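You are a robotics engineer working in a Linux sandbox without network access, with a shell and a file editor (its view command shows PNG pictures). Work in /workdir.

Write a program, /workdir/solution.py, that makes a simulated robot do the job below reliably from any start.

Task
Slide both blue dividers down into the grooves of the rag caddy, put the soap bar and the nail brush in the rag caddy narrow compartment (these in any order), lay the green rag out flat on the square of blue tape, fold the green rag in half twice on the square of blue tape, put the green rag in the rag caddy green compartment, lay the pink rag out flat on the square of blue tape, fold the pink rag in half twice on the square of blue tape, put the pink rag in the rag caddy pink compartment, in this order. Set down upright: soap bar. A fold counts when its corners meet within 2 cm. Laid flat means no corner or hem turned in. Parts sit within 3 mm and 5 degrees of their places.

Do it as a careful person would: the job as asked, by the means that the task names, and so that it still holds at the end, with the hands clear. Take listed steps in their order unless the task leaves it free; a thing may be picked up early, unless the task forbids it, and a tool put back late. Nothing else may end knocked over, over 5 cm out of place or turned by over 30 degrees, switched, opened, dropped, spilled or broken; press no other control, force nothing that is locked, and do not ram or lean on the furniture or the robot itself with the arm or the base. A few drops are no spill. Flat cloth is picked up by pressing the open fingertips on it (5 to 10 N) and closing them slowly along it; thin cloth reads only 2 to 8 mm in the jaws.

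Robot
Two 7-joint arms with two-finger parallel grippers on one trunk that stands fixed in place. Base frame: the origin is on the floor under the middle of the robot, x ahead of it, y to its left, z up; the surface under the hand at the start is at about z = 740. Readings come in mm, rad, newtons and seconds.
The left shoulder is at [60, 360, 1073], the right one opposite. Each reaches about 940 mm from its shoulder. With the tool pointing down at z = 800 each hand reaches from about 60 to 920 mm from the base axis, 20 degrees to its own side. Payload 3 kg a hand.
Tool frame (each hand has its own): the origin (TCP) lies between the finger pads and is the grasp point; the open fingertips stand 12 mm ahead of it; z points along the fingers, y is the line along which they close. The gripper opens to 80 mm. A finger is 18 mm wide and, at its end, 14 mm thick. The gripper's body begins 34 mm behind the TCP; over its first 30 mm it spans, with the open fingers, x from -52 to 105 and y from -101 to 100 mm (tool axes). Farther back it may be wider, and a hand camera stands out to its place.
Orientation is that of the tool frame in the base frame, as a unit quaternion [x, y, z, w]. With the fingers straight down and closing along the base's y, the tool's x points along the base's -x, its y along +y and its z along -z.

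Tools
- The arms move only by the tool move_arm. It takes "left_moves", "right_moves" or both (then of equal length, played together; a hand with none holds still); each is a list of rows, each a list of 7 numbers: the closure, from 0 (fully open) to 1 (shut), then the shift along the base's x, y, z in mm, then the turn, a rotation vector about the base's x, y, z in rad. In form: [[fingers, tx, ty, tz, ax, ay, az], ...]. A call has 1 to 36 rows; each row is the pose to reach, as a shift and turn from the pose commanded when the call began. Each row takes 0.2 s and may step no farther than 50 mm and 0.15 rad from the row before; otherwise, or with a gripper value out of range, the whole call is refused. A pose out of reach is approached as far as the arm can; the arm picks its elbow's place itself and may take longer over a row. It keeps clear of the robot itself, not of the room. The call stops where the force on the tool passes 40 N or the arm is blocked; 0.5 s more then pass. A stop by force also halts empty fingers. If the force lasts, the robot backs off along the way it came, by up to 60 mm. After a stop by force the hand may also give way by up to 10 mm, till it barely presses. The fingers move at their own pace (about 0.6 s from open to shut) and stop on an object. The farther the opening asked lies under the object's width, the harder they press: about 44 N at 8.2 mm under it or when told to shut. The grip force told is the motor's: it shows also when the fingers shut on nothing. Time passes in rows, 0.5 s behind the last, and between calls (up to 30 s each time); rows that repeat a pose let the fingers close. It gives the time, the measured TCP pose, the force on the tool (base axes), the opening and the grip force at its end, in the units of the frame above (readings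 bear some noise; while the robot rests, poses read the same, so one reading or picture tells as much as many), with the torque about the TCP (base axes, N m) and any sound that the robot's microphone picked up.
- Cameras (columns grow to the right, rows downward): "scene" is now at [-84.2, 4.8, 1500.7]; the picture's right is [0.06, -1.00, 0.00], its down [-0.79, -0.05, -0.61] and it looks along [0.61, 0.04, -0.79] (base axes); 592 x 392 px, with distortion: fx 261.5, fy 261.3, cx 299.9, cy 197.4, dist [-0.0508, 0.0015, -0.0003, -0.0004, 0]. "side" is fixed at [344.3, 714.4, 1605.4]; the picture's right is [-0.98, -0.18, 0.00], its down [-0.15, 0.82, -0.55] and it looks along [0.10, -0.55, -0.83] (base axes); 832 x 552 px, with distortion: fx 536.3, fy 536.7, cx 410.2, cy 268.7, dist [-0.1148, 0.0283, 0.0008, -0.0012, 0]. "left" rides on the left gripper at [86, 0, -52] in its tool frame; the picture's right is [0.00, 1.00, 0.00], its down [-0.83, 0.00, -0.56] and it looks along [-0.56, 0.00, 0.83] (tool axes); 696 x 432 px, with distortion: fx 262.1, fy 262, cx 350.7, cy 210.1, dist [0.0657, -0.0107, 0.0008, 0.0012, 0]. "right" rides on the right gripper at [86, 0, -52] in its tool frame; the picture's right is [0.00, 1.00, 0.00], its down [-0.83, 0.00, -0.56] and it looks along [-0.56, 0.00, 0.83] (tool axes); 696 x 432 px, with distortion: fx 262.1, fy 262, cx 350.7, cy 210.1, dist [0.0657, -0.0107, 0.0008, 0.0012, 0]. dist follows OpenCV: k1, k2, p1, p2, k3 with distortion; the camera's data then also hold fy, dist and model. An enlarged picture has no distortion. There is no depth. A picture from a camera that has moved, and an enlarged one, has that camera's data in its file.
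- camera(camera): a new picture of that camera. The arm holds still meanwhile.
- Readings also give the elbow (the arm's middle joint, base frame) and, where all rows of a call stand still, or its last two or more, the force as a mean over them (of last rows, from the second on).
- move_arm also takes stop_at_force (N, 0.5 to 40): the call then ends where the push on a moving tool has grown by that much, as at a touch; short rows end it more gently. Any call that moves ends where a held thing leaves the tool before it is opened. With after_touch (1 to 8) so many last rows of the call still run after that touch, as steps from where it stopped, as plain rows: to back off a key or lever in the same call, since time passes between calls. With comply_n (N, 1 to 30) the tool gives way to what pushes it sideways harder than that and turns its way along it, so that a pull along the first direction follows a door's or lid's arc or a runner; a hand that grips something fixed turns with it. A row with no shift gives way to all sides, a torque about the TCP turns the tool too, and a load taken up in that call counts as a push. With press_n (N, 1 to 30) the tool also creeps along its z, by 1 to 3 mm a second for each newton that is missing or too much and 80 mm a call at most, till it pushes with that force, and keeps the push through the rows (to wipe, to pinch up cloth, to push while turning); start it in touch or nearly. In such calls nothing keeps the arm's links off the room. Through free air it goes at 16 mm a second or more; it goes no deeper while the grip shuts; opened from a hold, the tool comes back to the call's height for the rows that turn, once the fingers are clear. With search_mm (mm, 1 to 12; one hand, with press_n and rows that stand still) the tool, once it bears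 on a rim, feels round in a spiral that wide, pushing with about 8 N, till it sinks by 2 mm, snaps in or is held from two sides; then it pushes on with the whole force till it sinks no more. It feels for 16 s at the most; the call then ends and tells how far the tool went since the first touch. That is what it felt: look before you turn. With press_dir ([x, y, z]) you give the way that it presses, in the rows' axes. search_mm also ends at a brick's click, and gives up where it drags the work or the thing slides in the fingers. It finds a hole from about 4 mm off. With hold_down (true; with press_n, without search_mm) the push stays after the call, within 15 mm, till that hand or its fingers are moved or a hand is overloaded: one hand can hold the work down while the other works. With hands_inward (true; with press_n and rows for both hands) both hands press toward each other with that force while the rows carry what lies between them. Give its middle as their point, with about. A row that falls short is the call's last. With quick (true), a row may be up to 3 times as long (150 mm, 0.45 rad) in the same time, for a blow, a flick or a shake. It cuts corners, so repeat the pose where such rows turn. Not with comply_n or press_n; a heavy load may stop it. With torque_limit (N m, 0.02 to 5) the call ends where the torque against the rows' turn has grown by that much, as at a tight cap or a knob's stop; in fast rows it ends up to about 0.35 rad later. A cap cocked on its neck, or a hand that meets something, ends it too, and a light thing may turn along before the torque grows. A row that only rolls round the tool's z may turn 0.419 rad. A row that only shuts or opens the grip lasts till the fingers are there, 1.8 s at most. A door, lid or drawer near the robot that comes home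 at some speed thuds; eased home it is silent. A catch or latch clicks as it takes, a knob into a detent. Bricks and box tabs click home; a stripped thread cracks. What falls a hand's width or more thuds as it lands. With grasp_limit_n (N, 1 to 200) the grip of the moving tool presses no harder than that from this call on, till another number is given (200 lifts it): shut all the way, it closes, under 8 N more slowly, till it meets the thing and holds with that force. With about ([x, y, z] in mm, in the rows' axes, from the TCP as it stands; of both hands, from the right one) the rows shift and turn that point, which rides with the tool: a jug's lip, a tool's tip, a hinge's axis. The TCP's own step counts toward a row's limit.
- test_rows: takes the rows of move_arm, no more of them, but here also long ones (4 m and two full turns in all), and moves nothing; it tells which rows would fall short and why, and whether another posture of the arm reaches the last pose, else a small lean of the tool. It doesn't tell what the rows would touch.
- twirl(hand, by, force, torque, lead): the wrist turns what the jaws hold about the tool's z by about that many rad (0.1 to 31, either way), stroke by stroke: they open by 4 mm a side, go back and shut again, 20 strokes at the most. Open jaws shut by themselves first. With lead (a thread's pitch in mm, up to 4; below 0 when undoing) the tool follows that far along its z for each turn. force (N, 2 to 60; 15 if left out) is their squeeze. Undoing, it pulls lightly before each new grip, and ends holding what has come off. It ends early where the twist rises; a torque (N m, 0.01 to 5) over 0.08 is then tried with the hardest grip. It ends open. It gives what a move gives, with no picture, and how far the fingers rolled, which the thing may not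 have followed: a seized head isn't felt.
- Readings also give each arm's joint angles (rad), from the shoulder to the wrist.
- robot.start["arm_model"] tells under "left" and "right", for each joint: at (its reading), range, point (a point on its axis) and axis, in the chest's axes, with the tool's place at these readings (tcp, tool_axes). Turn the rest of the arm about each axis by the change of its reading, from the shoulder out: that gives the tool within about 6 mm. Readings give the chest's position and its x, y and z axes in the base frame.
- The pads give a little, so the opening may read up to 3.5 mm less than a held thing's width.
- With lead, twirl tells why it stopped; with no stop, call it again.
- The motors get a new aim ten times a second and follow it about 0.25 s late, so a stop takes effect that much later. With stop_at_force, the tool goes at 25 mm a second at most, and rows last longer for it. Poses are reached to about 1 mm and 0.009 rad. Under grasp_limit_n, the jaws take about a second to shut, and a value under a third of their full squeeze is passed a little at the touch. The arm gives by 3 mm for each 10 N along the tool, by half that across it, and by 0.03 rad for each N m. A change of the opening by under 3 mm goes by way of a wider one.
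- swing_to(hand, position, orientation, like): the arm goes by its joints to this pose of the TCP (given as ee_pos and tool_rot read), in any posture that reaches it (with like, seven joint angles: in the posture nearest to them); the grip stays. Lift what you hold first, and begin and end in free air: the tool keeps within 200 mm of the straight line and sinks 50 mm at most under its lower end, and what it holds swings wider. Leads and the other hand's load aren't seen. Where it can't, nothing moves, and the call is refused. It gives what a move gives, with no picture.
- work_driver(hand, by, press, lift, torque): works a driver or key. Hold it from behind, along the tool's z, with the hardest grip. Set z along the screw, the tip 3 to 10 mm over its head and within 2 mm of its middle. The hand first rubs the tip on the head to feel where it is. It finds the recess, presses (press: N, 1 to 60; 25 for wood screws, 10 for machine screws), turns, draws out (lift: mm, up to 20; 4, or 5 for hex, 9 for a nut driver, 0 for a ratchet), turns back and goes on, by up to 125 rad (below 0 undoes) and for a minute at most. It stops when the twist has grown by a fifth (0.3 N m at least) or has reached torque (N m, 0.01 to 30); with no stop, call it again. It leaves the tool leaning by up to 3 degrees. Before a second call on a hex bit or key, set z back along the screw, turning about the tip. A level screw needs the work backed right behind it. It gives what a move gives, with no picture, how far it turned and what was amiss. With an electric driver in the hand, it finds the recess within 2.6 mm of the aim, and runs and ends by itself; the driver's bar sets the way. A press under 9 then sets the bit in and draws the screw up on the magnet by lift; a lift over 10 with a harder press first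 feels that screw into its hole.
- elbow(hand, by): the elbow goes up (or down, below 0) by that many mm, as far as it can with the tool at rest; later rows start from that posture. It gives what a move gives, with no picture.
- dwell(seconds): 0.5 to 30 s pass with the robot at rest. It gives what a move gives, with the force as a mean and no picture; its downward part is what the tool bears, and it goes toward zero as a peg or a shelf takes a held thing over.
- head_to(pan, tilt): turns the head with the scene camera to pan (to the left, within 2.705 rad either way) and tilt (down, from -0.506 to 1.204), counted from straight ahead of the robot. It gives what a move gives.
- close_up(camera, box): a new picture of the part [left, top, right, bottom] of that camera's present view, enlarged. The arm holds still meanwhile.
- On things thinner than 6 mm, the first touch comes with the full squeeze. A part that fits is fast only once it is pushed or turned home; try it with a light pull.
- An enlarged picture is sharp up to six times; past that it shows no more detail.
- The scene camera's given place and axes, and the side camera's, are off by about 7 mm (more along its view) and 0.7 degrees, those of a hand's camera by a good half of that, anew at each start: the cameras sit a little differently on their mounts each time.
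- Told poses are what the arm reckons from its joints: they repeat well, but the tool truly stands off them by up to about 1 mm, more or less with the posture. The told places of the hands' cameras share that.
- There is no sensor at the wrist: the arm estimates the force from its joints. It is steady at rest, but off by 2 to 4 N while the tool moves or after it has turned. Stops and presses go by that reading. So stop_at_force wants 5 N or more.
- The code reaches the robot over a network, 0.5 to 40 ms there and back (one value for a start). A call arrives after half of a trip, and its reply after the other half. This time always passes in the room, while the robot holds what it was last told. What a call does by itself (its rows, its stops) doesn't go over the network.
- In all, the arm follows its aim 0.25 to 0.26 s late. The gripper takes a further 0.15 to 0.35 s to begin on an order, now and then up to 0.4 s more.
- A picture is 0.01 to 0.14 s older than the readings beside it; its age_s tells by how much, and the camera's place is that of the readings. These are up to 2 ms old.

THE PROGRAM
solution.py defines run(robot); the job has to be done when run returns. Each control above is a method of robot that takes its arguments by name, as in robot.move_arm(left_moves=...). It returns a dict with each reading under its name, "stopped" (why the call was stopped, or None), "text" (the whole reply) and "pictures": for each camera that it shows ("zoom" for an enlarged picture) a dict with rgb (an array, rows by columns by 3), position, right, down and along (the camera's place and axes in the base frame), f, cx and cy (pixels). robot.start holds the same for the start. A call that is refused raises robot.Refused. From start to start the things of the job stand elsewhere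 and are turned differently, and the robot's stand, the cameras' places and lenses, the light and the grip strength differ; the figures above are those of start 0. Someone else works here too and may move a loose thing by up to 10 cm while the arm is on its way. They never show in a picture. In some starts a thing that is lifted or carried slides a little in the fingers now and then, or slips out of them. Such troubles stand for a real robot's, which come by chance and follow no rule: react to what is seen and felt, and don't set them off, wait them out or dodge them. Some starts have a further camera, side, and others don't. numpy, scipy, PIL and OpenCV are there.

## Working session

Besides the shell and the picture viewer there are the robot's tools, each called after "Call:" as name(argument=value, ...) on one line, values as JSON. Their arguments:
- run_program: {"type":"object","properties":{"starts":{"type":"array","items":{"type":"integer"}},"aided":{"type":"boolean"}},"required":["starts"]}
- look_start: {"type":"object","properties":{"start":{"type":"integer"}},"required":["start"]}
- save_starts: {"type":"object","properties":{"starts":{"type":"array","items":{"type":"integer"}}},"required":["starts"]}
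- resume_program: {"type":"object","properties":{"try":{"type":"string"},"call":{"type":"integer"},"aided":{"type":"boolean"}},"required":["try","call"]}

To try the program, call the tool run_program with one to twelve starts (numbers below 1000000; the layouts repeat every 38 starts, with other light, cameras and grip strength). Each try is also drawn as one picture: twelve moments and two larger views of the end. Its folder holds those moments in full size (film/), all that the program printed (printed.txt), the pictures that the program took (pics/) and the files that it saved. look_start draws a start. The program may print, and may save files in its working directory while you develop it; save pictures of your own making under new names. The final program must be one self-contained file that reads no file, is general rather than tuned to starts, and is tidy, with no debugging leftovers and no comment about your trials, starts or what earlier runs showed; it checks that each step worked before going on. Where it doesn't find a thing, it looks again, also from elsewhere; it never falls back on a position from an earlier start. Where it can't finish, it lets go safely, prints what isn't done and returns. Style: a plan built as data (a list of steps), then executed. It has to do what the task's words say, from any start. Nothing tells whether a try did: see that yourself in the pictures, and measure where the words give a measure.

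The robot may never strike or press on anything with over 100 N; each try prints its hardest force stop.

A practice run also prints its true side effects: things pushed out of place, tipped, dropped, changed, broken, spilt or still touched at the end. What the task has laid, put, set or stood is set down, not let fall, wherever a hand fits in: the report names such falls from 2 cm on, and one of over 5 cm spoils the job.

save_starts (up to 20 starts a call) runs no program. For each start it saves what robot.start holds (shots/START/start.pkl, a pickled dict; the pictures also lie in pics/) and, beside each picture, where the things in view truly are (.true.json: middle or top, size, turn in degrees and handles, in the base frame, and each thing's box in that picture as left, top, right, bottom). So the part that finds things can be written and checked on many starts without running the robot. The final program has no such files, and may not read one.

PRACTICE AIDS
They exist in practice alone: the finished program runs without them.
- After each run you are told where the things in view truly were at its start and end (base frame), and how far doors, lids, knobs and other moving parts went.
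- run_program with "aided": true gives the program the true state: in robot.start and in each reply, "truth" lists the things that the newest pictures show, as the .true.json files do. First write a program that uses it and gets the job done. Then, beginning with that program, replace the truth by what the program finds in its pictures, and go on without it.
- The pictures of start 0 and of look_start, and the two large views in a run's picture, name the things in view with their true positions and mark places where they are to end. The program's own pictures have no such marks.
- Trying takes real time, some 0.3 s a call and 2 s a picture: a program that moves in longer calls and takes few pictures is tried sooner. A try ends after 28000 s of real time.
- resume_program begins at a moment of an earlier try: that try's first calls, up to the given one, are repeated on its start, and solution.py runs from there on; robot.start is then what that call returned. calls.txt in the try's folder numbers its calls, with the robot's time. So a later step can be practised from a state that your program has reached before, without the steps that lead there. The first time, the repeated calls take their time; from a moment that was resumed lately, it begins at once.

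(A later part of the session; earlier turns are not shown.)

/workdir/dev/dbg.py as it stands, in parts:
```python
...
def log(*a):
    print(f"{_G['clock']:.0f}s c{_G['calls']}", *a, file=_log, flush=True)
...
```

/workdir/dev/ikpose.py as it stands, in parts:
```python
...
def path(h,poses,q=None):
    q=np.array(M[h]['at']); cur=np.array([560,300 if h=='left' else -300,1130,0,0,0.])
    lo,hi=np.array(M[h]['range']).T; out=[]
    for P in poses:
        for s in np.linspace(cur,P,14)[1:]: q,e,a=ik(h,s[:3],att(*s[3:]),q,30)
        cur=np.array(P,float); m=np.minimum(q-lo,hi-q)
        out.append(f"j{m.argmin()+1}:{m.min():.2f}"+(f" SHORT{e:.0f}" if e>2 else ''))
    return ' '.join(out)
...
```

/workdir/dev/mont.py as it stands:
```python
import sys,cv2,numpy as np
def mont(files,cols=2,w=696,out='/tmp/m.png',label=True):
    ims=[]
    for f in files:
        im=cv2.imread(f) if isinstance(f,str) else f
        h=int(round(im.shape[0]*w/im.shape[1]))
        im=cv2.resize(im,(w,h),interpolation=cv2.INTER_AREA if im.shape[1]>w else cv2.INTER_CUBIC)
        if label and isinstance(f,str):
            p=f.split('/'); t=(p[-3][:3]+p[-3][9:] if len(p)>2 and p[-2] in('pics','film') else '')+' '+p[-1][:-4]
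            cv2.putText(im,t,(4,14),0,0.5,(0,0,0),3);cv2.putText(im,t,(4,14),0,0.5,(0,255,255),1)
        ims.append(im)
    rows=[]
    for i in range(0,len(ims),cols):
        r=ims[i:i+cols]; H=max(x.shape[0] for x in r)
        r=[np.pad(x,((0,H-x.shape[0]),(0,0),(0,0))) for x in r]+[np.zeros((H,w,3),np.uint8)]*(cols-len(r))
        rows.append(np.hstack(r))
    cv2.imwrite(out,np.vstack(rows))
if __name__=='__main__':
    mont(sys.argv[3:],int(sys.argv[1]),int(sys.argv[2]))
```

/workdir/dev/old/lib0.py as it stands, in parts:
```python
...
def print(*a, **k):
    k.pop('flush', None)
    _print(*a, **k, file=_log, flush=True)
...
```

```bash
cd /workdir; cat > dev/tr2.py <<'E'
import sys,re,glob
for d in sorted(glob.glob(f'/workdir/runs/{sys.argv[1]}_start*'),key=lambda d:int(d.split('start')[1])):
    out=''
    for l in open(d+'/log.txt'):
        c=l.split()[1] if l[0].isdigit() else ''
        if '=====' in l: out+='\n  ['+l.split('===== ')[1].strip()[:14]+']'
        elif m:=re.search(r'OUTLINE area (\S+) corners (\d+) .* hems (\d)',l): out+=f' |{c} {m[1][1:4]}c{m[2]}h{m[3]}'
        elif m:=re.search(r'SCAN length (\d+)',l): out+=f' L{m[1]}'
        elif m:=re.search(r'TOOK \w+ w (\S+).*corners at \[(.*)\]',l): out+=' t'+('('+','.join(m[2].split()[:3])+')' if float(m[1])>.9 else 'X')
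        elif m:=re.search(r'relay sense (\S+)',l): out+=' R'+m[1]
        elif m:=re.search(r'diagonals (\S+) (\S+)',l): out+=f' d{float(m[1]):.0f}/{float(m[2]):.0f}'
        elif 'STOP' in l: out+=f' STOP{c}'
        elif 'DROPPED' in l: out+=f' DROP{c}'
        elif 'FLAT' in l: out+=f' FLAT{c}'
        elif m:=re.search(r'FOLD1 miss (\[.*?\]) (\[.*?\])',l): out+=' F1'+re.sub(r'\s+',' ',m[1]+m[2])
        elif m:=re.search(r'(FOLD2|STOWED) \w+ spread (\S+)',l): out+=f' {m[1]}{c}={m[2]}'
        elif 'TROUBLE' in l or 'Traceback' in l: out+=' TROUBLE'
    print('##',d.split('/')[-1],out)
E
python3 dev/tr2.py 036
```

```text
## 036_start0 
  [square]
  [clear]
  [green] |c46 .25c4h0 STOPc48 L314 t(28,82,144) L327 t(53,70,93) |c105 .56c2h1 R-1 STOPc112 DROPc112 |c120 .96c3h2 R-1 |c132 .97c3h2 R-1 |c144 .97c3h2 R-1 STOPc147 DROPc148 |c158 .36c2h0 L201 t(20,71,79) L326 t(76,87,117) |c218 .61c3h0 STOPc224 DROPc225 STOPc227 |c236 .34c1h0 L289 t(28,84,95) L332 t(62,78,88) |c295 .44c2h0 STOPc301 STOPc303 DROPc303 STOPc305 |c314 .28c1h0 L302 t(34,81,113) L317 t(25,81,150) L327 tX L329 t(52,67,81) |c423 .50c0h0 STOPc429 STOPc431 DROPc431 STOPc433 |c442 .32c2h0 L236 t(17,154,165) L331 t(75,83,120) TROUBLE
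## 036_start2 
  [square]
  [clear]
  [green] |c45 .27c4h0 STOPc51 STOPc53 DROPc53 STOPc55 |c64 .34c4h0 L266 t(32,49,122) L323 t(20,82,121) |c124 .71c3h2 R-1 |c135 .92c3h2 R-1 |c146 .96c4h4 d361/371 |c152 .00c4h4 d372/380 STOPc155 |c158 .00c4h4 d375/378 FLATc158 F1[ 5. -1. 8.][ 6. -0. 2.] FOLD2c182=14.2 STOWEDc192=252.8
  [pink] |c194 .35c3h0 L329 t(26,110,130) L333 t(56,66,119) |c254 .68c2h1 R-1 |c265 .87c3h2 R-1 STOPc267 STOPc270 DROPc272 |c280 .87c3h2 R-1 |c291 .87c3h2 R-1 STOPc294 |c302 .87c3h2 R-1 |c313 .87c3h2 R-1 |c325 .88c3h2 R-1 |c336 .88c3h2 R-1 |c347 .88c3h2 R-1 STOPc350 DROPc351 |c361 .38c1h0 L338 t(61,81,104) |c396 .71c2h0 L284 t(17,84,89) L316 t(20,76,154) L327 t(71,86,104) TROUBLE
## 036_start3 
  [square]
  [clear]
  [green] |c35 .23c1h0 STOPc41 STOPc43 DROPc43 STOPc45 |c54 .27c1h0 L235 t(23,124,137) L280 t(35,62,67) L333 t(59,68,96) |c138 .53c1h0 L302 t(28,76,144) L326 t(86,89,94) |c198 .43c1h0 L314 t(28,67,83) L324 t(62,81,91) |c258 .54c2h1 R-1 STOPc265 DROPc265 |c275 .35c1h0 L239 t(35,54,132) L328 t(69,79,107) |c334 .56c2h1 R-1 |c345 .95c4h4 d357/370 |c351 .99c4h4 d372/373 FLATc351 F1[ 6. 5.1 11. ][4. 0. 3.] FOLD2c375=30.3 DROPc381 |c385 .27c2h0 L172 t(62,81,85) L239 t(22,28,129) L236 t(67,80,237) L242 t(48,72,229) L250 t(44,48,169) L310 t(54,69,103) |c544 .71c0h0 L315 t(25,91,133) L338 t(70,74,90) |c603 .63c2h1 R-1 |c614 .92c4h4 d355/372 |c620 .98c4h4 d373/373 FLATc620 F1[7. 4. 0.][ 4. -1. 1.] FOLD2c644=14.2 DROPc650
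  [pink] |c654 .40c1h0 L326 t(19,103,111) L327 t(58,100,103) |c714 .66c2h1 R-1 |c726 .94c3h2 R-1 |c739 .86c3h1 R1 |c750 .93c3h2 R-1 DROPc758 |c767 .93c3h2 R-1 STOPc777 DROPc777 |c787 .94c3h2 R1 |c798 .94c3h2 R-1 STOPc800 STOPc803 DROPc805 STOPc808 |c814 .94c3h2 R-1 STOPc816 DROPc821 STOPc824 STOPc826 |c831 .94c3h2 R-1 STOPc841 DROPc841 |c851 .95c3h2 R-1 DROPc859 STOPc863 |c869 .95c3h1 L301 t(24,81,83) L309 t(30,112,123) L332 t(67,79,84) TROUBLE
## 036_start4 
  [square]
  [clear]
  [green] |c35 .29c4h0 L288 t(23,76,167) L330 t(68,76,94) |c94 .42c1h0 L334 t(21,127,134) L339 t(56,66,73) |c153 .56c2h1 R-1 |c164 .89c2h1 R-1 |c176 .94c1h0 L320 t(27,81,99) L323 t(76,82,88) |c235 .54c1h0 L301 t(21,127,141) L319 t(60,106,120) |c295 .50c0h0 L322 t(23,125,126) L321 t(93,104,109) |c354 .33c0h0 L310 t(29,140,149) L335 t(76,86,107) |c413 .63c1h0 L297 t(21,110,137) L316 t(20,126,136) L335 t(76,81,106) |c498 .65c1h0 STOPc504 STOPc506 DROPc506 STOPc508 |c517 .31c1h0 L314 t(18,108,126) L338 t(58,70,83) |c577 .37c2h0 L305 t(19,108,172) L332 t(57,87,95) TROUBLE
## 036_start6 
  [square]
  [clear]
  [green] |c45 .27c2h0 L232 t(28,46,169) L291 t(39,56,139) L314 tX L318 tX L319 t(62,72,114) |c177 .60c6h0 L303 t(31,88,145) L311 t(27,91,126) L311 tX L318 tX L321 t(46,75,130) |c307 .74c2h1 R-1 |c318 .93c4h4 d362/368 STOPc321 |c324 .98c4h4 d368/378 |c330 .00c4h4 d375/378 FLATc330 F1[5. 3.1 0. ][7. 1.1 0. ] FOLD2c354=34.7 STOWEDc364=132.7
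  [pink] |c366 .37c3h0 L354 t(82,93,122) STOPc395 DROPc395 |c404 .35c1h0 L310 t(20,97,105) L317 t(27,82,153) L326 STOPc479 t(60,80,133) |c488 .67c2h1 R-1 DROPc495 |c503 .65c2h1 R-1 DROPc510 |c518 .65c2h1 R-1 DROPc525 |c533 .65c2h1 R-1 DROPc540 |c548 .64c2h1 R-1 DROPc555 |c563 .64c2h1 R-1 |c577 .97c4h4 d365/371 STOPc580 |c584 .00c4h4 d373/378 FLATc584 F1[7. 0.9 5. ][7. 1.9 1. ] FOLD2c608=12.1 STOWEDc618=80.2
## 036_start7 
  [square]
  [clear]
  [green] |c44 .25c2h0 STOPc50 STOPc52 DROPc52 STOPc54 |c63 .23c1h0 L226 t(18,57,111) L333 t(62,79,87) |c123 .54c2h0 L284 t(20,103,148) L326 t(80,81,148) |c182 .35c1h0 L322 STOPc204 t(24,122,146) L332 t(60,81,114) |c241 .51c1h0 L323 t(23,97,143) L330 t(60,75,82) |c300 .40c2h0 L278 t(37,125,185) L319 t(20,114,145) L325 t(62,84,110) |c386 .49c1h0 L315 t(19,136,141) L330 t(59,96,97) |c445 .53c0h0 L328 t(19,144,152) L339 t(60,66,69) |c504 .52c0h0 L296 t(17,111,133) L333 t(58,87,114) |c564 .53c0h0 L321 t(25,151,156) L329 t(57,90,103) |c623 .54c0h0 L309 t(22,116,142) L332 t(57,114,134) |c682 .52c1h0 L290 t(33,102,120) L370 t(60,86,114) TROUBLE
## 036_start9 
  [square]
  [clear] STOPc47 STOPc55 STOPc63 STOPc71 STOPc79 STOPc87 TROUBLE
## 036_start10 
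  [square]
  [clear]
  [green] |c45 .27c3h0 L288 tX L299 tX L306 t(26,85,167) L320 t(59,69,71) |c151 .50c0h0 L303 t(21,89,128) L328 t(42,58,123) |c210 .43c0h0 L275 t(5,169,173) L309 t(25,153,182) DROPc270 |c278 .30c1h0 STOPc284 DROPc285 STOPc287 |c296 .26c2h0 L262 t(30,71,177) L332 t(69,77,101) |c356 .63c3h1 R-1 |c367 .91c4h3 R-1 STOPc370 |c378 .85c4h2 R-1 |c389 .91c3h2 R-1 |c401 .94c3h2 R-1 |c412 .94c3h2 R-1 STOPc415 STOPc421 |c423 .94c2h1 R-1 STOPc426 TROUBLE
```

```bash
cd /workdir
grep -h STOP runs/036_*/log.txt | sed 's/.*STOP//; s/row [0-9]*/row N/' | sort | uniq -c | sort -rn; sed -n '/c45 /,/c56 /p' runs/036_start2/log.txt | cut -c1-230 | tail -9; sed -n '/c44 /,/c56 /p' runs/036_start9/log.txt | cut -c1-200; sed -n '/c184 /,/c193 /p' runs/036_start2/log.txt | cut -c1-200
```

```text
     13  in row N (right hand): the force on the tool passed its limit at 40
     11  in row N (right hand): the arm was blocked (forearm on something ou
      9  in row N (right hand): the arm was blocked; the commanded pose is n
      6  in row N (right hand): the force on the tool changed by as much as 
      6  in row N (right hand): the arm was blocked (forearm on something o
      3  in row N (left hand): the arm was blocked (arm near the other arm);
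      2  in row N (right hand): the arm was blocked; the commanded pose is 
      2  in row N (left hand): the arm was blocked (arm near the other arm)
      1  in row N (right hand): the held thing left the tool; the commanded 
      1  in row N (left hand): the held thing left the tool; the commanded p
      1  in row N (left hand): the force on the tool passed its limit at 40
845s c399 pinched | r p[ 718.4 -226.8  753.9] y111.9 F[ 1.4 -0.5  4.5] w3.6
873s c415 SCAN length 284 tip [  47.   -10.3 1015.5] miss 2.0 true [  48.6  -15.9 1018. ] [4.2 3.7 2. ] corner drops [ 22 184 202 283]
883s c422 TOOK left w 1.9 miss [-2.5 -1.3] off [-0.4  0.3 -0.2] corners at [ 17  84  89 262]
913s c440 SCAN length 316 tip [ 71.9 -23.2 984. ] miss 8.7 true [ 69.3 -25.2 981.2] [3.2 9.1 2. ] corner drops [  2 187 235 320]
923s c447 TOOK right w 1.9 miss [ 2.3 -1.5] off [ 0.6 -0.1  0.9] corners at [ 20  76 154 312]
956s c465 SCAN length 327 tip [ 24.9  40.9 973. ] miss 6.3 true [ 33.4  42.  974.5] [6.4 8.3 3. ] corner drops [ -9 202 242 326]
965s c472 TOOK left w 1.9 miss [ 5.5 -1. ] off [0.2 0.  0.7] corners at [ 71  86 104 291]
977s c478 TROUBLE the pink rag does not come to lie flat
984s c481 done
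379s c184 recheck doubt 0.59 rag caddy (280, 280, 0.28) [0.1 0.1 0.3]
384s c187 pack pinched | l p[472.2   5.  756.1] y-0.2 F[0.5 2.1 9.6] w2.1
399s c192 STOWED green spread 252.8 [[-98, 36, 1], [-6, -82, 8], [-55, -30, 10], [-82, 159, 11]] top 802.0 open 0.37
399s c192 ===== pink
403s c194       TRUE pink [[623, -445, 741], [584, -342, 750], [528, -341, 741], [549, -554, 741]] sides [111, 57, 214, 132] open 0.34 top 806.0
403s c194 OUTLINE area 0.359 corners 3 err [[2, 1], [5, -2], [0, 2]] hems 0 flat False
409s c196 pressed | r p[ 527.6 -364.2  754. ] y95.5 F[ 2.2 -0.7  6.2] w50.2
415s c197 pinched | r p[ 528.1 -364.6  754. ] y95.3 F[2.7 0.5 3.9] w3.6
443s c213 SCAN length 329 tip [-73.8  13.4 970.9] miss 12.4 true [-77.   18.9 967.3] [15.2 18.   2. ] corner drops [ -9 226 235 333]
453s c220 TOOK left w 1.9 miss [3.3 0.4] off [-0.1  0.6 -0.1] corners at [ 26 110 130 330]
483s c238 SCAN length 333 tip [ 26.  -28.9 966.7] miss 3.2 true [ 23.7 -29.5 963. ] [10.3  2.7  2. ] corner drops [ -1 204 235 338]
498s c246 TOOK right w 1.9 miss [-4.4  2.3] off [-0.1  0.1 -0.4] corners at [ 56  66 119 285]
513s c254       TRUE pink [[708, 54, 754], [508, -109, 741], [674, -314, 749], [604, -152, 741]] sides [258, 264, 177, 231] open 0.67 top 758.0
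513s c254 OUTLINE area 0.687 corners 2 err [[3, 3], [-1, 1]] hems 1 flat False
513s c254 relay sense -1 {'left': (array([ 535.9, -105.5]), -0.87), 'right': (array([ 684.3, -282.4]), 2.27)}
521s c256 pressed | l p[ 535.8 -106.1  754.1] y-49.9 F[0.  0.1 4.5] w29.8 | r p[ 685.4 -282.8  754. ] y130.1 F[ 2.5 -0.6  2.2] w29.8
526s c257 pinched | l p[ 536.6 -105.8  754.7] y-49.8 F[ 2.  -1.7  3.3] w2.9 | r p[ 685.3 -282.1  754.1] y130.2 F[ 3.5 -0.4  3.4] w2.9
542s c265       TRUE pink [[569, 11, 745], [313, -3, 741], [350, -255, 741], [560, -244, 748]] sides [256, 255, 210, 255] open 0.87 top 760.0
542s c265 OUTLINE area 0.874 corners 3 err [[-4, -5], [-1, 0], [-1, 3]] hems 2 flat False
542s c265 relay sense -1 {'left': (array([338.2, -13.5]), -1.44), 'right': (array([ 367.2, -240.3]), 1.7)}
548s c267    STOP in row 4 (right hand): the force on the tool passed its limit at 40
548s c267 pressed | l p[338.9 -13.7 754.5] y-82.8 F[0.2 0.5 0.8] w29.8 | r p[ 368.3 -240.3  755.2] y97.4 F[ 1.4 -0.9 -0.2] w29.8
554s c268 pinched | l p[338.9 -13.2 754.5] y-82.9 F[0.3 2.9 2.5] w2.7 | r p[ 368.  -240.4  755.2] y97.4 F[ 0.8 -1.   2.1] w0.4
556s c270    STOP in row 4 (right hand): the force on the tool passed its limit at 40
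556s c270 pressed | r p[ 368.5 -240.1  754.4] y97.4 F[ 0.2  0.9 15.4] w20.9
562s c271 pinched | r p[ 368.  -240.1  755. ] y97.4 F[ 1.9 -1.3  5.4] w0.0
563s c272 DROPPED 2.7 30.0
570s c278 survey score 0.79 doubt 1.08 rag caddy (188, 219, 0.2) [-1.6 -0.7  0.5] [-9.1 -1.2  1. ]
570s c280       TRUE pink [[563, 17, 745], [310, -4, 741], [365, -256, 741], [561, -240, 748]] sides [254, 258, 197, 257] open 0.89 top 760.0
570s c280 OUTLINE area 0.879 corners 3 err [[-25, -1], [0, -1], [-2, 1]] hems 2 flat False
570s c280 relay sense -1 {'left': (array([334.1, -16.7]), -1.45), 'right': (array([ 361.8, -236.7]), 1.7)}
577s c282 pressed | l p[334.9 -16.8 754.2] y-82.8 F[-1.8  1.7  6.6] w29.6 | r p[ 361.8 -236.5  755. ] y97.3 F[3.3 0.  2.7] w30.0
583s c283 pinched | l p[334.8 -17.2 754.3] y-83.1 F[0.1 1.8 5.6] w2.7 | r p[ 361.7 -236.6  754.8] y97.0 F[2.7 1.4 7.3] w4.0
599s c291       TRUE pink [[569, -14, 746], [313, 0, 741], [340, -255, 741], [532, -266, 748]] sides [256, 256, 192, 255] open 0.88 top 760.0
599s c291 OUTLINE area 0.877 corners 3 err [[-24, 0], [0, 1], [-1, 2]] hems 2 flat False
599s c291 relay sense -1 {'left': (array([335.8, -14.8]), -1.55), 'right': (array([ 339.6, -237.2]), 1.59)}
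605s c293 pressed | l p[335.6 -15.7 753.9] y-89.1 F[ 1.6  3.6 17.3] w29.6 | r p[ 339.6 -237.8  754.4] y90.9 F[ 2.8 -0.6 13.3] w29.8
606s c294    STOP in row 1 (right hand): the force on the tool passed its limit at 40
606s c294 pinched | l p[336.4 -15.8 754.6] y-89.1 F[0.6 0.7 2.1] w2.5 | r p[ 338.8 -237.4  754.9] y90.9 F[ 3.2 -2.4  1.3] w3.6
623s c302       TRUE pink [[569, -13, 746], [312, 0, 741], [335, -252, 752], [531, -265, 748]] sides [257, 253, 196, 255] open 0.88 top 759.0
623s c302 OUTLINE area 0.874 corners 3 err [[-19, -1], [0, 0], [-1, 3]] hems 2 flat False
623s c302 relay sense -1 {'left': (array([335.3, -13.7]), -1.55), 'right': (array([ 339.8, -235.7]), 1.59)}
628s c304 pressed | l p[335.9 -14.3 754.1] y-88.4 F[-0.5 -0.4  6.8] w30.4 | r p[ 339.6 -236.5  754.7] y91.3 F[ 4.  -2.3  2.4] w29.6
634s c305 pinched | l p[335.4 -14.3 754.2] y-88.7 F[1.1 0.2 4.3] w2.9 | r p[ 340.1 -236.2  754.3] y91.1 F[ 0.  -3.2 11. ] w4.4
651s c313       TRUE pink [[569, -12, 746], [314, 0, 741], [335, -252, 749], [530, -265, 748]] sides [255, 253, 195, 256] open 0.88 top 759.0
651s c313 OUTLINE area 0.878 corners 3 err [[-22, 1], [2, 0], [-2, 2]] hems 2 flat False
651s c313 relay sense -1 {'left': (array([336.2, -14.9]), -1.57), 'right': (array([ 336.6, -233.8]), 1.57)}
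657s c315 pressed | l p[336.4 -15.4 754. ] y-90.0 F[0.7 0.4 3.7] w29.8 | r p[ 336.4 -233.9  754.2] y90.0 F[ 2.7 -2.1 16.2] w30.0
662s c316 pinched | l p[336.3 -15.4 754. ] y-90.0 F[-1.5 -0.7  7.8] w2.7 | r p[ 335.3 -234.   754.8] y89.8 F[ 3.4 -1.7  3.2] w4.2
682s c325       TRUE pink [[569, -13, 745], [313, 1, 741], [335, -253, 748], [530, -265, 748]] sides [256, 255, 195, 255] open 0.88 top 759.0
682s c325 OUTLINE area 0.880 corners 3 err [[-1, 1], [-22, 0], [0, 0]] hems 2 flat False
682s c325 relay sense -1 {'left': (array([336.4, -15.3]), -1.57), 'right': (array([ 337. , -235.6]), 1.57)}
688s c327 pressed | l p[336.9 -15.6 754.2] y-89.8 F[-0.2  0.1  3.1] w29.6 | r p[ 337.4 -236.   754.8] y90.2 F[ 4.4 -0.1  2.7] w29.8
693s c328 pinched | l p[336.7 -15.5 754.1] y-89.8 F[-2.4 -0.9  4.9] w2.7 | r p[ 337.1 -235.6  755.3] y90.2 F[ 3.8 -0.5  2.6] w4.2
709s c336       TRUE pink [[570, -11, 746], [313, 0, 741], [337, -252, 748], [532, -264, 748]] sides [257, 253, 195, 256] open 0.88 top 758.0
709s c336 OUTLINE area 0.881 corners 3 err [[-23, -1], [1, 0], [-2, 2]] hems 2 flat False
709s c336 relay sense -1 {'left': (array([335.6, -15. ]), -1.56), 'right': (array([ 337.5, -235.5]), 1.58)}
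715s c338 pressed | l p[336.5 -15.3 754.3] y-89.4 F[1.4 0.3 6.6] w29.6 | r p[ 338.  -235.3  754.2] y90.3 F[ 2.7 -1.1  7. ] w29.1
716s c339 pinched | l p[335.9 -15.5 754.1] y-89.4 F[-0.7  0.3  3.9] w2.5 | r p[ 338.2 -235.8  754.5] y90.3 F[ 0.8 -2.2  3.3] w3.4
738s c347       TRUE pink [[569, -13, 746], [312, -2, 741], [337, -252, 747], [531, -265, 748]] sides [257, 251, 194, 255] open 0.88 top 759.0
738s c347 OUTLINE area 0.880 corners 3 err [[-23, 1], [0, 0], [-1, 2]] hems 2 flat False
738s c347 relay sense -1 {'left': (array([335.4, -16.3]), -1.56), 'right': (array([ 338. , -233.5]), 1.58)}
744s c349 pressed | l p[336.4 -16.1 754.2] y-89.4 F[-0.3 -0.1  4.2] w30.6 | r p[ 337.7 -233.8  755.4] y91.0 F[2.6 0.3 2.8] w28.5
745s c350    STOP in row 1 (right hand): the force on the tool passed its limit at 40
745s c350 pinched | l p[335.  -17.  754.6] y-89.5 F[-0.6 -1.1  0.5] w20.3 | r p[ 337.6 -233.3  754.3] y90.9 F[-0.5 -1.1  5.5] w17.9
749s c351 DROPPED 2.9 0.0
763s c359 survey score 0.79 doubt 1.07 rag caddy (189, 219, 0.2) [-1.6 -0.7  0.5] [ 5.9 -1.2 -7. ]
763s c361       TRUE pink [[530, -122, 743], [438, -120, 741], [549, -160, 741], [684, -221, 748]] sides [92, 118, 148, 183] open 0.39 top 799.0
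763s c361 OUTLINE area 0.388 corners 1 err [[-2, 2]] hems 0 flat False
770s c363 pressed | r p[ 471.4 -132.7  754.9] y-22.1 F[ 1.9 -5.6  3.8] w50.4
776s c364 pinched | r p[ 471.5 -132.4  755. ] y-22.4 F[ 2.3 -5.7  7.2] w3.2
802s c380 SCAN length 338 tip [ 30.1  30.5 961.9] miss 1.5 true [ 34.1  36.6 964.5] [9.9 6.8 1. ] corner drops [ 13 220 244 336]
812s c387 TOOK left w 1.9 miss [1.3 0.5] off [ 0.3 -0.1 -0.1] corners at [ 61  81 104 280]
833s c396       TRUE pink [[529, -150, 746], [726, -271, 744], [641, -37, 741], [658, 70, 748]] sides [231, 249, 109, 255] open 0.67 top 764.0
833s c396 OUTLINE area 0.716 corners 2 err [[0, 3], [9, 1]] hems 0 flat False
840s c398 pressed | r p[ 718.  -227.2  753.9] y112.4 F[ 2.2 -0.7  4.5] w49.8
845s c399 pinched | r p[ 718.4 -226.8  753.9] y111.9 F[ 1.4 -0.5  4.5] w3.6
873s c415 SCAN length 284 tip [  47.   -10.3 1015.5] miss 2.0 true [  48.6  -15.9 1018. ] [4.2 3.7 2. ] corner drops [ 22 184 202 283]
883s c422 TOOK left w 1.9 miss [-2.5 -1.3] off [-0.4  0.3 -0.2] corners at [ 17  84  89 262]
913s c440 SCAN length 316 tip [ 71.9 -23.2 984. ] miss 8.7 true [ 69.3 -25.2 981.2] [3.2 9.1 2. ] corner drops [  2 187 235 320]
923s c447 TOOK right w 1.9 miss [ 2.3 -1.5] off [ 0.6 -0.1  0.9] corners at [ 20  76 154 312]
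956s c465 SCAN length 327 tip [ 24.9  40.9 973. ] miss 6.3 true [ 33.4  42.  974.5] [6.4 8.3 3. ] corner drops [ -9 202 242 326]
965s c472 TOOK left w 1.9 miss [ 5.5 -1. ] off [0.2 0.  0.7] corners at [ 71  86 104 291]
977s c478 TROUBLE the pink rag does not come to lie flat
984s c481 done
```

```bash
cd /workdir; cat > dev/lg.py <<'E'
import sys,re
run,st,a,b=sys.argv[1:5]; pat=sys.argv[5] if len(sys.argv)>5 else ''; w=int(sys.argv[6]) if len(sys.argv)>6 else 170
n=0
for l in open(f'/workdir/runs/{run}_start{st}/log.txt'):
    m=re.match(r'\d+s c(\d+)',l)
    if m and int(a)<=int(m[1])<=int(b) and re.search(pat,l):
        print(re.sub(r' +',' ',l.rstrip())[:w]); n+=1
        if n>40: print('...'); break
E
python3 dev/lg.py 036 2 45 56 'STOP|pinched|DROP'; python3 dev/lg.py 036 3 35 46 'STOP|pinched|DROP';python3 dev/lg.py 036 0 218 228 'STOP|pinched|DROP'; python3 dev/lg.py 036 9 38 50; grep -h -o 'forearm on[^"]*' runs/036_start2/log.txt | head -2
cd runs/036_start7; python3 - <<'E'
import glob,sys
sys.path.insert(0,'/workdir/dev')
from mont import mont
fs=sorted(glob.glob('d*.jpg'),key=lambda f:int(f[1:].split('_')[0]))
out=[]
for i,f in enumerate(fs):
    if 'spread' in f and i+1<len(fs) and 'outline' in fs[i+1]: out+=[f,fs[i+1]]
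mont(out[:20],4,400,label=False)
E
```

```text
86s c48 pinched | l p[ 343.4 -331.4 754.5] y-107.4 F[-0.7 -3.2 4.6] w4.2
98s c51 STOP in row 12 (right hand): the arm was blocked (forearm on something o
100s c53 STOP in row 4 (right hand): the arm was blocked (forearm on something ou
100s c53 DROPPED 4.2 80.0
103s c55 STOP in row 4 (right hand): the arm was blocked; the commanded pose is n
76s c38 pinched | l p[ 339.1 -309.8 755.4] y-23.5 F[-0.7 -2.5 3.2] w3.4
88s c41 STOP in row 15 (right hand): the arm was blocked (forearm on something o
90s c43 STOP in row 5 (right hand): the arm was blocked (forearm on something ou
90s c43 DROPPED 3.2 80.0
92s c45 STOP in row 4 (right hand): the arm was blocked; the commanded pose is n
435s c221 pinched | l p[717.1 121.7 753.6] y-113.6 F[ 3.4 -2.4 5.6] w2.9
445s c224 STOP in row 11 (right hand): the arm was blocked (forearm on something o
445s c225 DROPPED 2.9 68.0
448s c227 STOP in row 3 (right hand): the arm was blocked (forearm on something ou
51s c38 slid | l p[485.2 336.5 778.7] y-10.0 F[-0.2 -2.3 -1.1] w7.0
57s c42 recheck doubt 0.57 rag caddy (254, 254, 0.17) [ 5. 2.8 -3. ]
57s c42 plan divider board [ 612.3 -129.9 -2.1] (array([ 812.3, -189.9, -1.8]), ('right', ((-15.0, 0), 0.0, 22.0, 80, 66), np.float64(1.0464766954811906)))
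66s c45 recheck doubt 0.52 divider board (284, 286, 0.39) [ -0.1 -12.4 -3. ]
73s c47 STOP in row 5 (right hand): the force on the tool changed by as much as
forearm on something o
forearm on something ou
```

View /tmp/m.png

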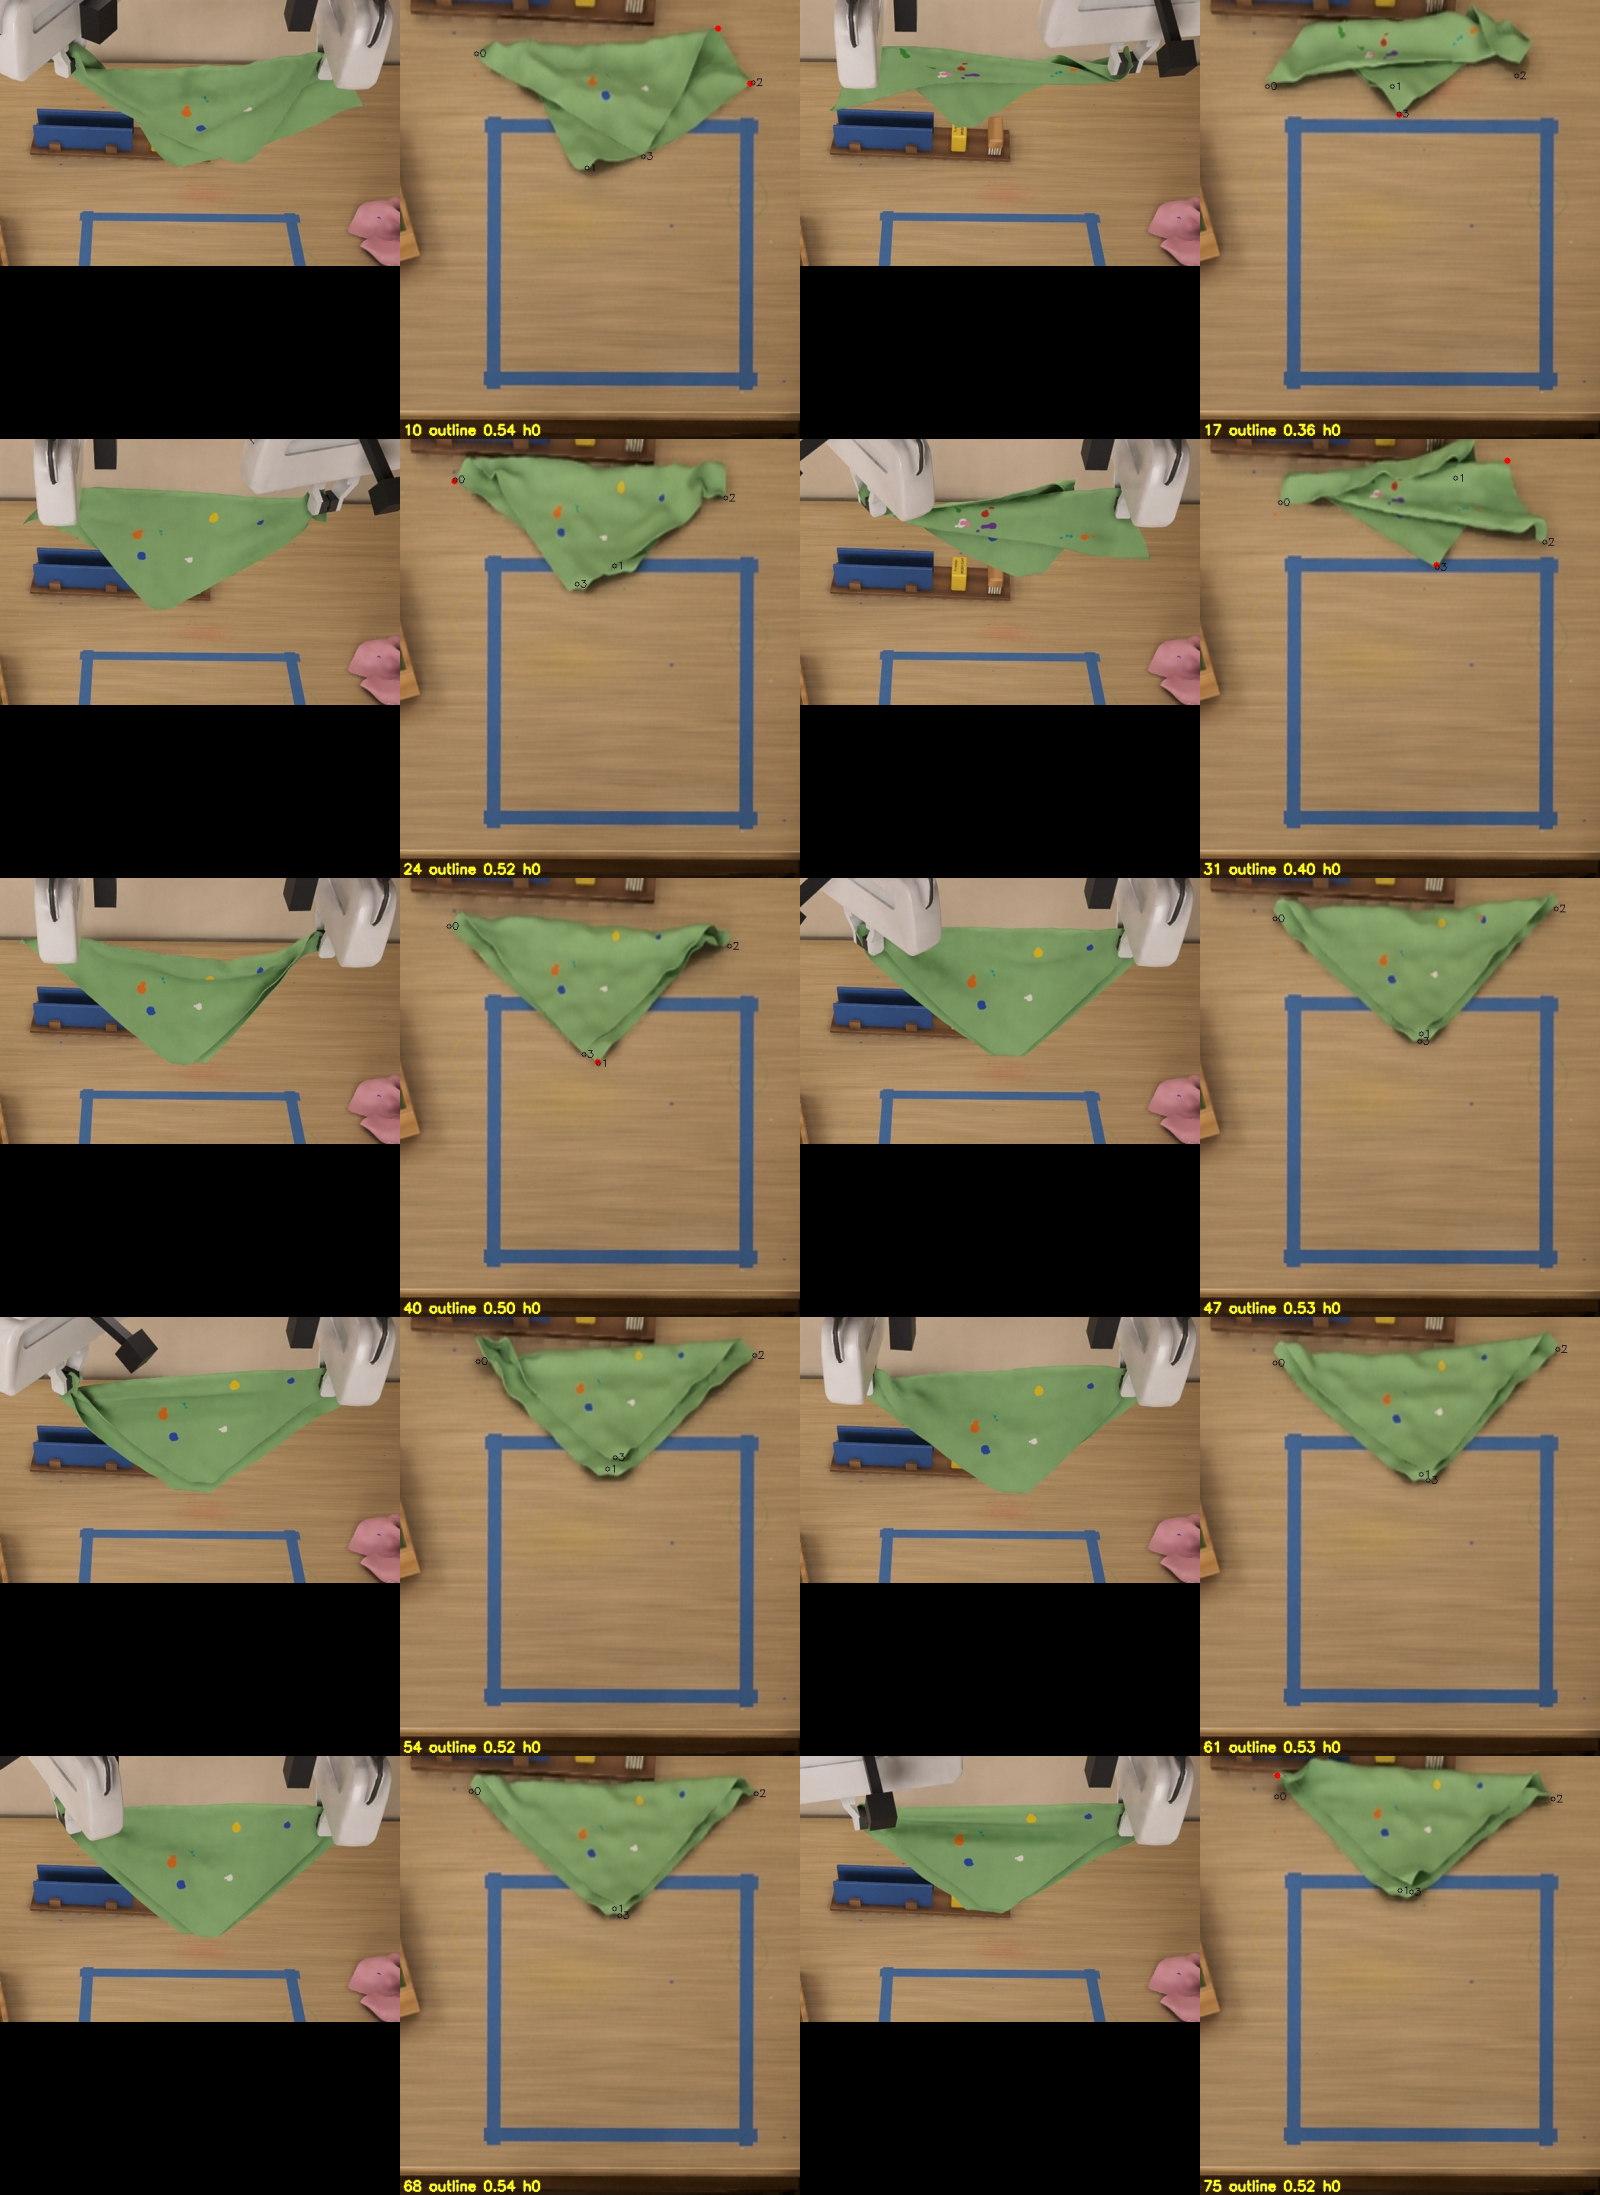

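```bash
cd /workdir; cat > dev/pairs.py <<'E'
import glob,sys,cv2,numpy as np
sys.path.insert(0,'/workdir/dev')
from mont import mont
def files(run,st):
    return sorted(glob.glob(f'/workdir/runs/{run}_start{st}/d*.jpg'),key=lambda f:int(f.split('/')[-1][1:].split('_')[0]))
def sq(f,n=300,tag=''):
    im=cv2.imread(f)
    if 'spread' in f:
        h,w=im.shape[:2]; im=im[:, (w-int(h*1.25))//2:(w+int(h*1.25))//2]
    else:
        hsv=cv2.cvtColor(im,cv2.COLOR_BGR2HSV); m=((hsv[...,0]>35)&(hsv[...,0]<70)|(hsv[...,0]>160)|(hsv[...,0]<3))&(hsv[...,1]>50)
        k,l,s,_=cv2.connectedComponentsWithStats(m.astype(np.uint8))
        if k>1:
            x,y,w,h,_=s[1+np.argmax(s[1:,4])]; c=(x+w//2,y+h//2); r=max(w,h,300)//2+15
            im=cv2.getRectSubPix(im,(2*r,2*r),(float(c[0]),float(c[1])))
    s=n/max(im.shape[:2]); im=cv2.resize(im,None,fx=s,fy=s,interpolation=cv2.INTER_AREA)[:n,:n]
    im=np.pad(im,((0,n-im.shape[0]),(0,n-im.shape[1]),(0,0)))
    cv2.putText(im,tag+f.split('/')[-1][1:-4][:8],(3,12),0,0.42,(0,255,255),1)
    return im
if __name__=='__main__':
    run=sys.argv[1]; ims=[]
    for a in sys.argv[4:]:
        st,r=a.split(':'); lo,hi=map(int,r.split('-'))
        ims+=[sq(f,int(sys.argv[3])) if 0 else sq(f,int(sys.argv[3]),st+':') for f in files(run,st) if lo<=int(f.split('/')[-1][1:].split('_')[0])<=hi and any(k in f for k in ('spread','outline','strip','pack'))]
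    mont(ims,int(sys.argv[2]),int(sys.argv[3]),label=False)
E
for s in 0 2 3 10; do echo $s $(ls runs/036_start$s | grep -E 'outline.jpg' | sed 's/_outline.jpg//; s/d//' | sort -n | tr '\n' ' '); done
```

```text
0 01 08 10 12 14 15 22 24 31 33 44 46
2 01 03 10 12 14 15 16 20 27 29 30 32 34 36 38 40 42 43 48
3 01 03 12 19 26 27 34 36 37 40 55 62 64 65 68 75 77 79 81 82 84 86 87 88 90 91
10 01 12 19 25 27 34 36 38 40 42 44 46
```

```bash
cd /workdir; python3 dev/pairs.py 036 6 270 2:27-32 0:8-14 3:75-82 10:34-42
```

```text
(no output)
```

View /tmp/m.png

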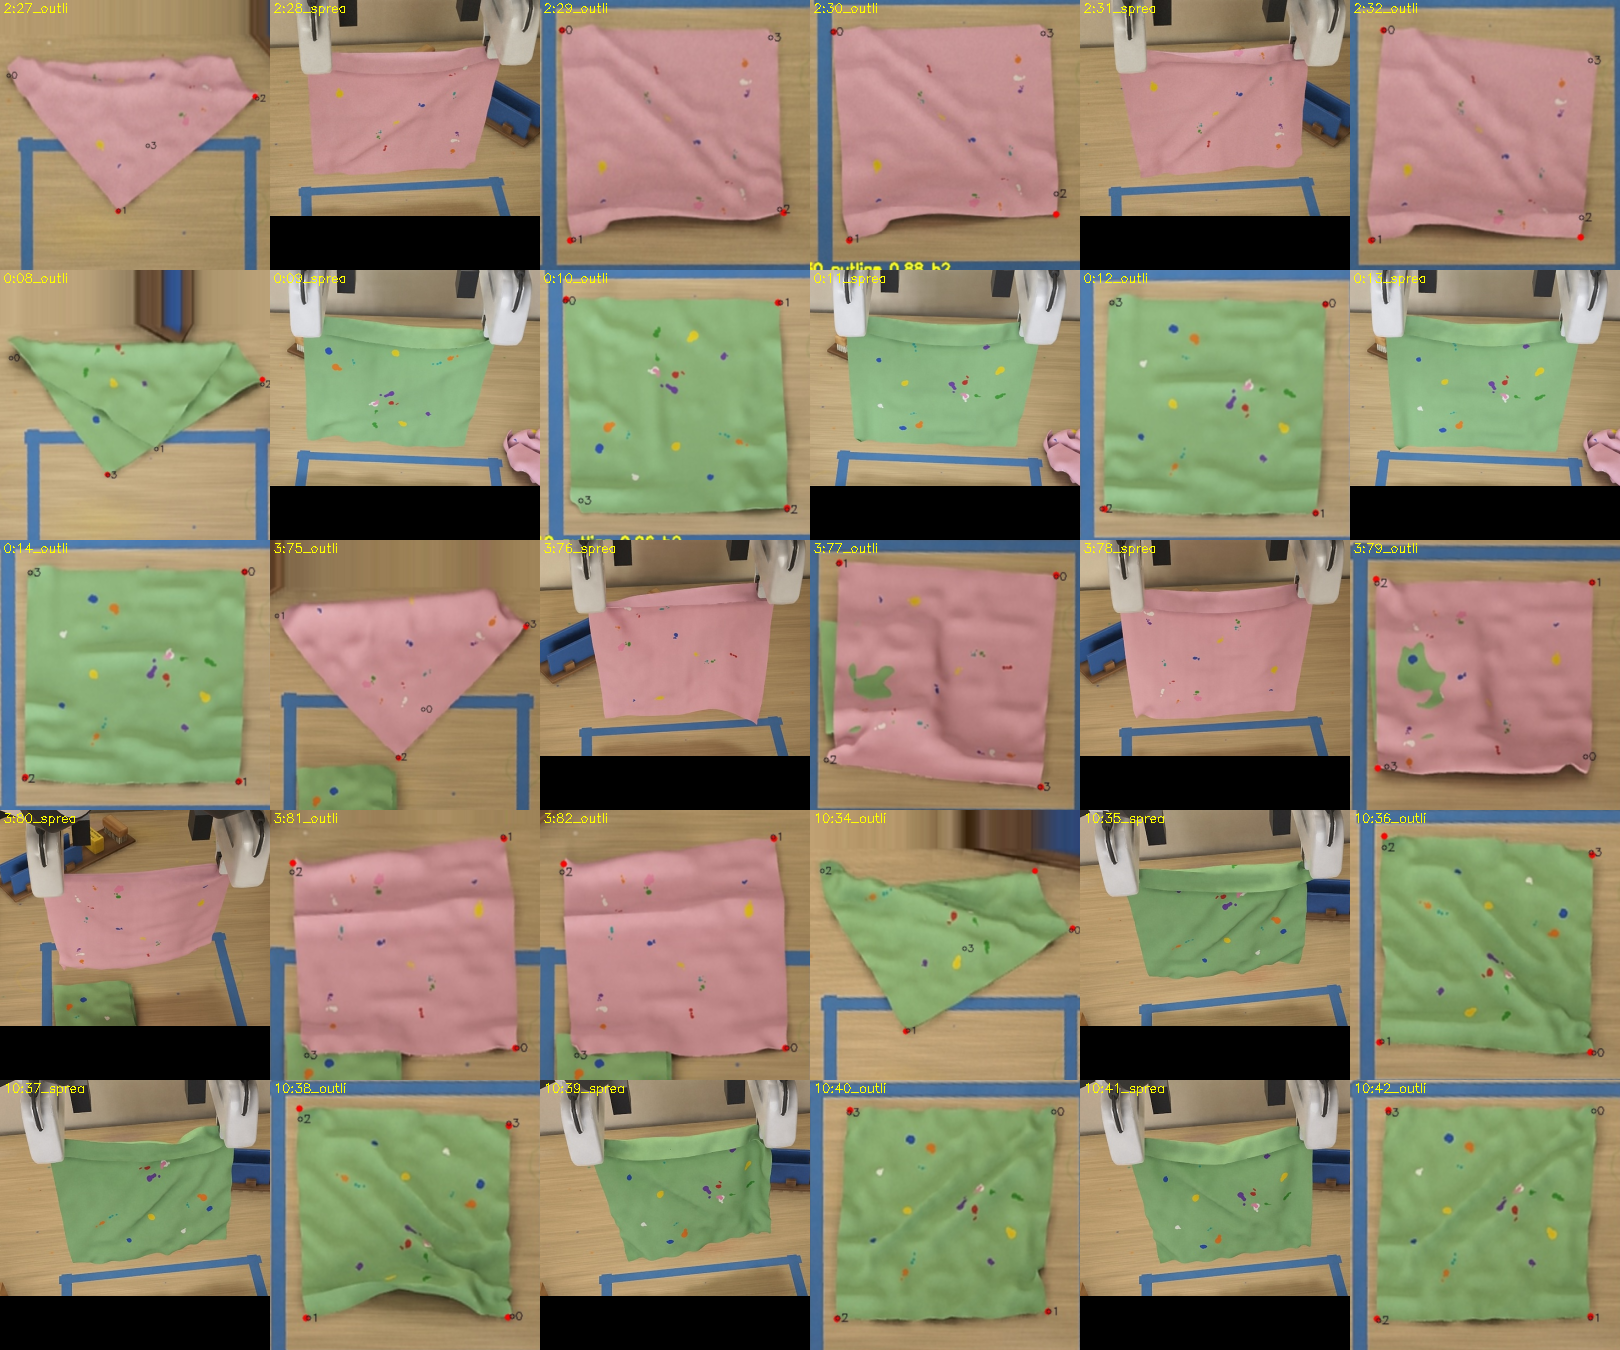

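```bash
cd /workdir; python3 - <<'E'
import sys
sys.path.insert(0,'/workdir/dev')
from pairs import *
ims=[]
for st in (0,2,3,4,6,10):
    fs=files('036',st)
    for i,f in enumerate(fs):
        if 'spread' in f and 'took' in fs[i-1] and i+1<len(fs): ims.append(sq(fs[i+1],230,f'{st}:'))
print(len(ims)); mont(ims,7,230,label=False)
E
```

```text
29
```

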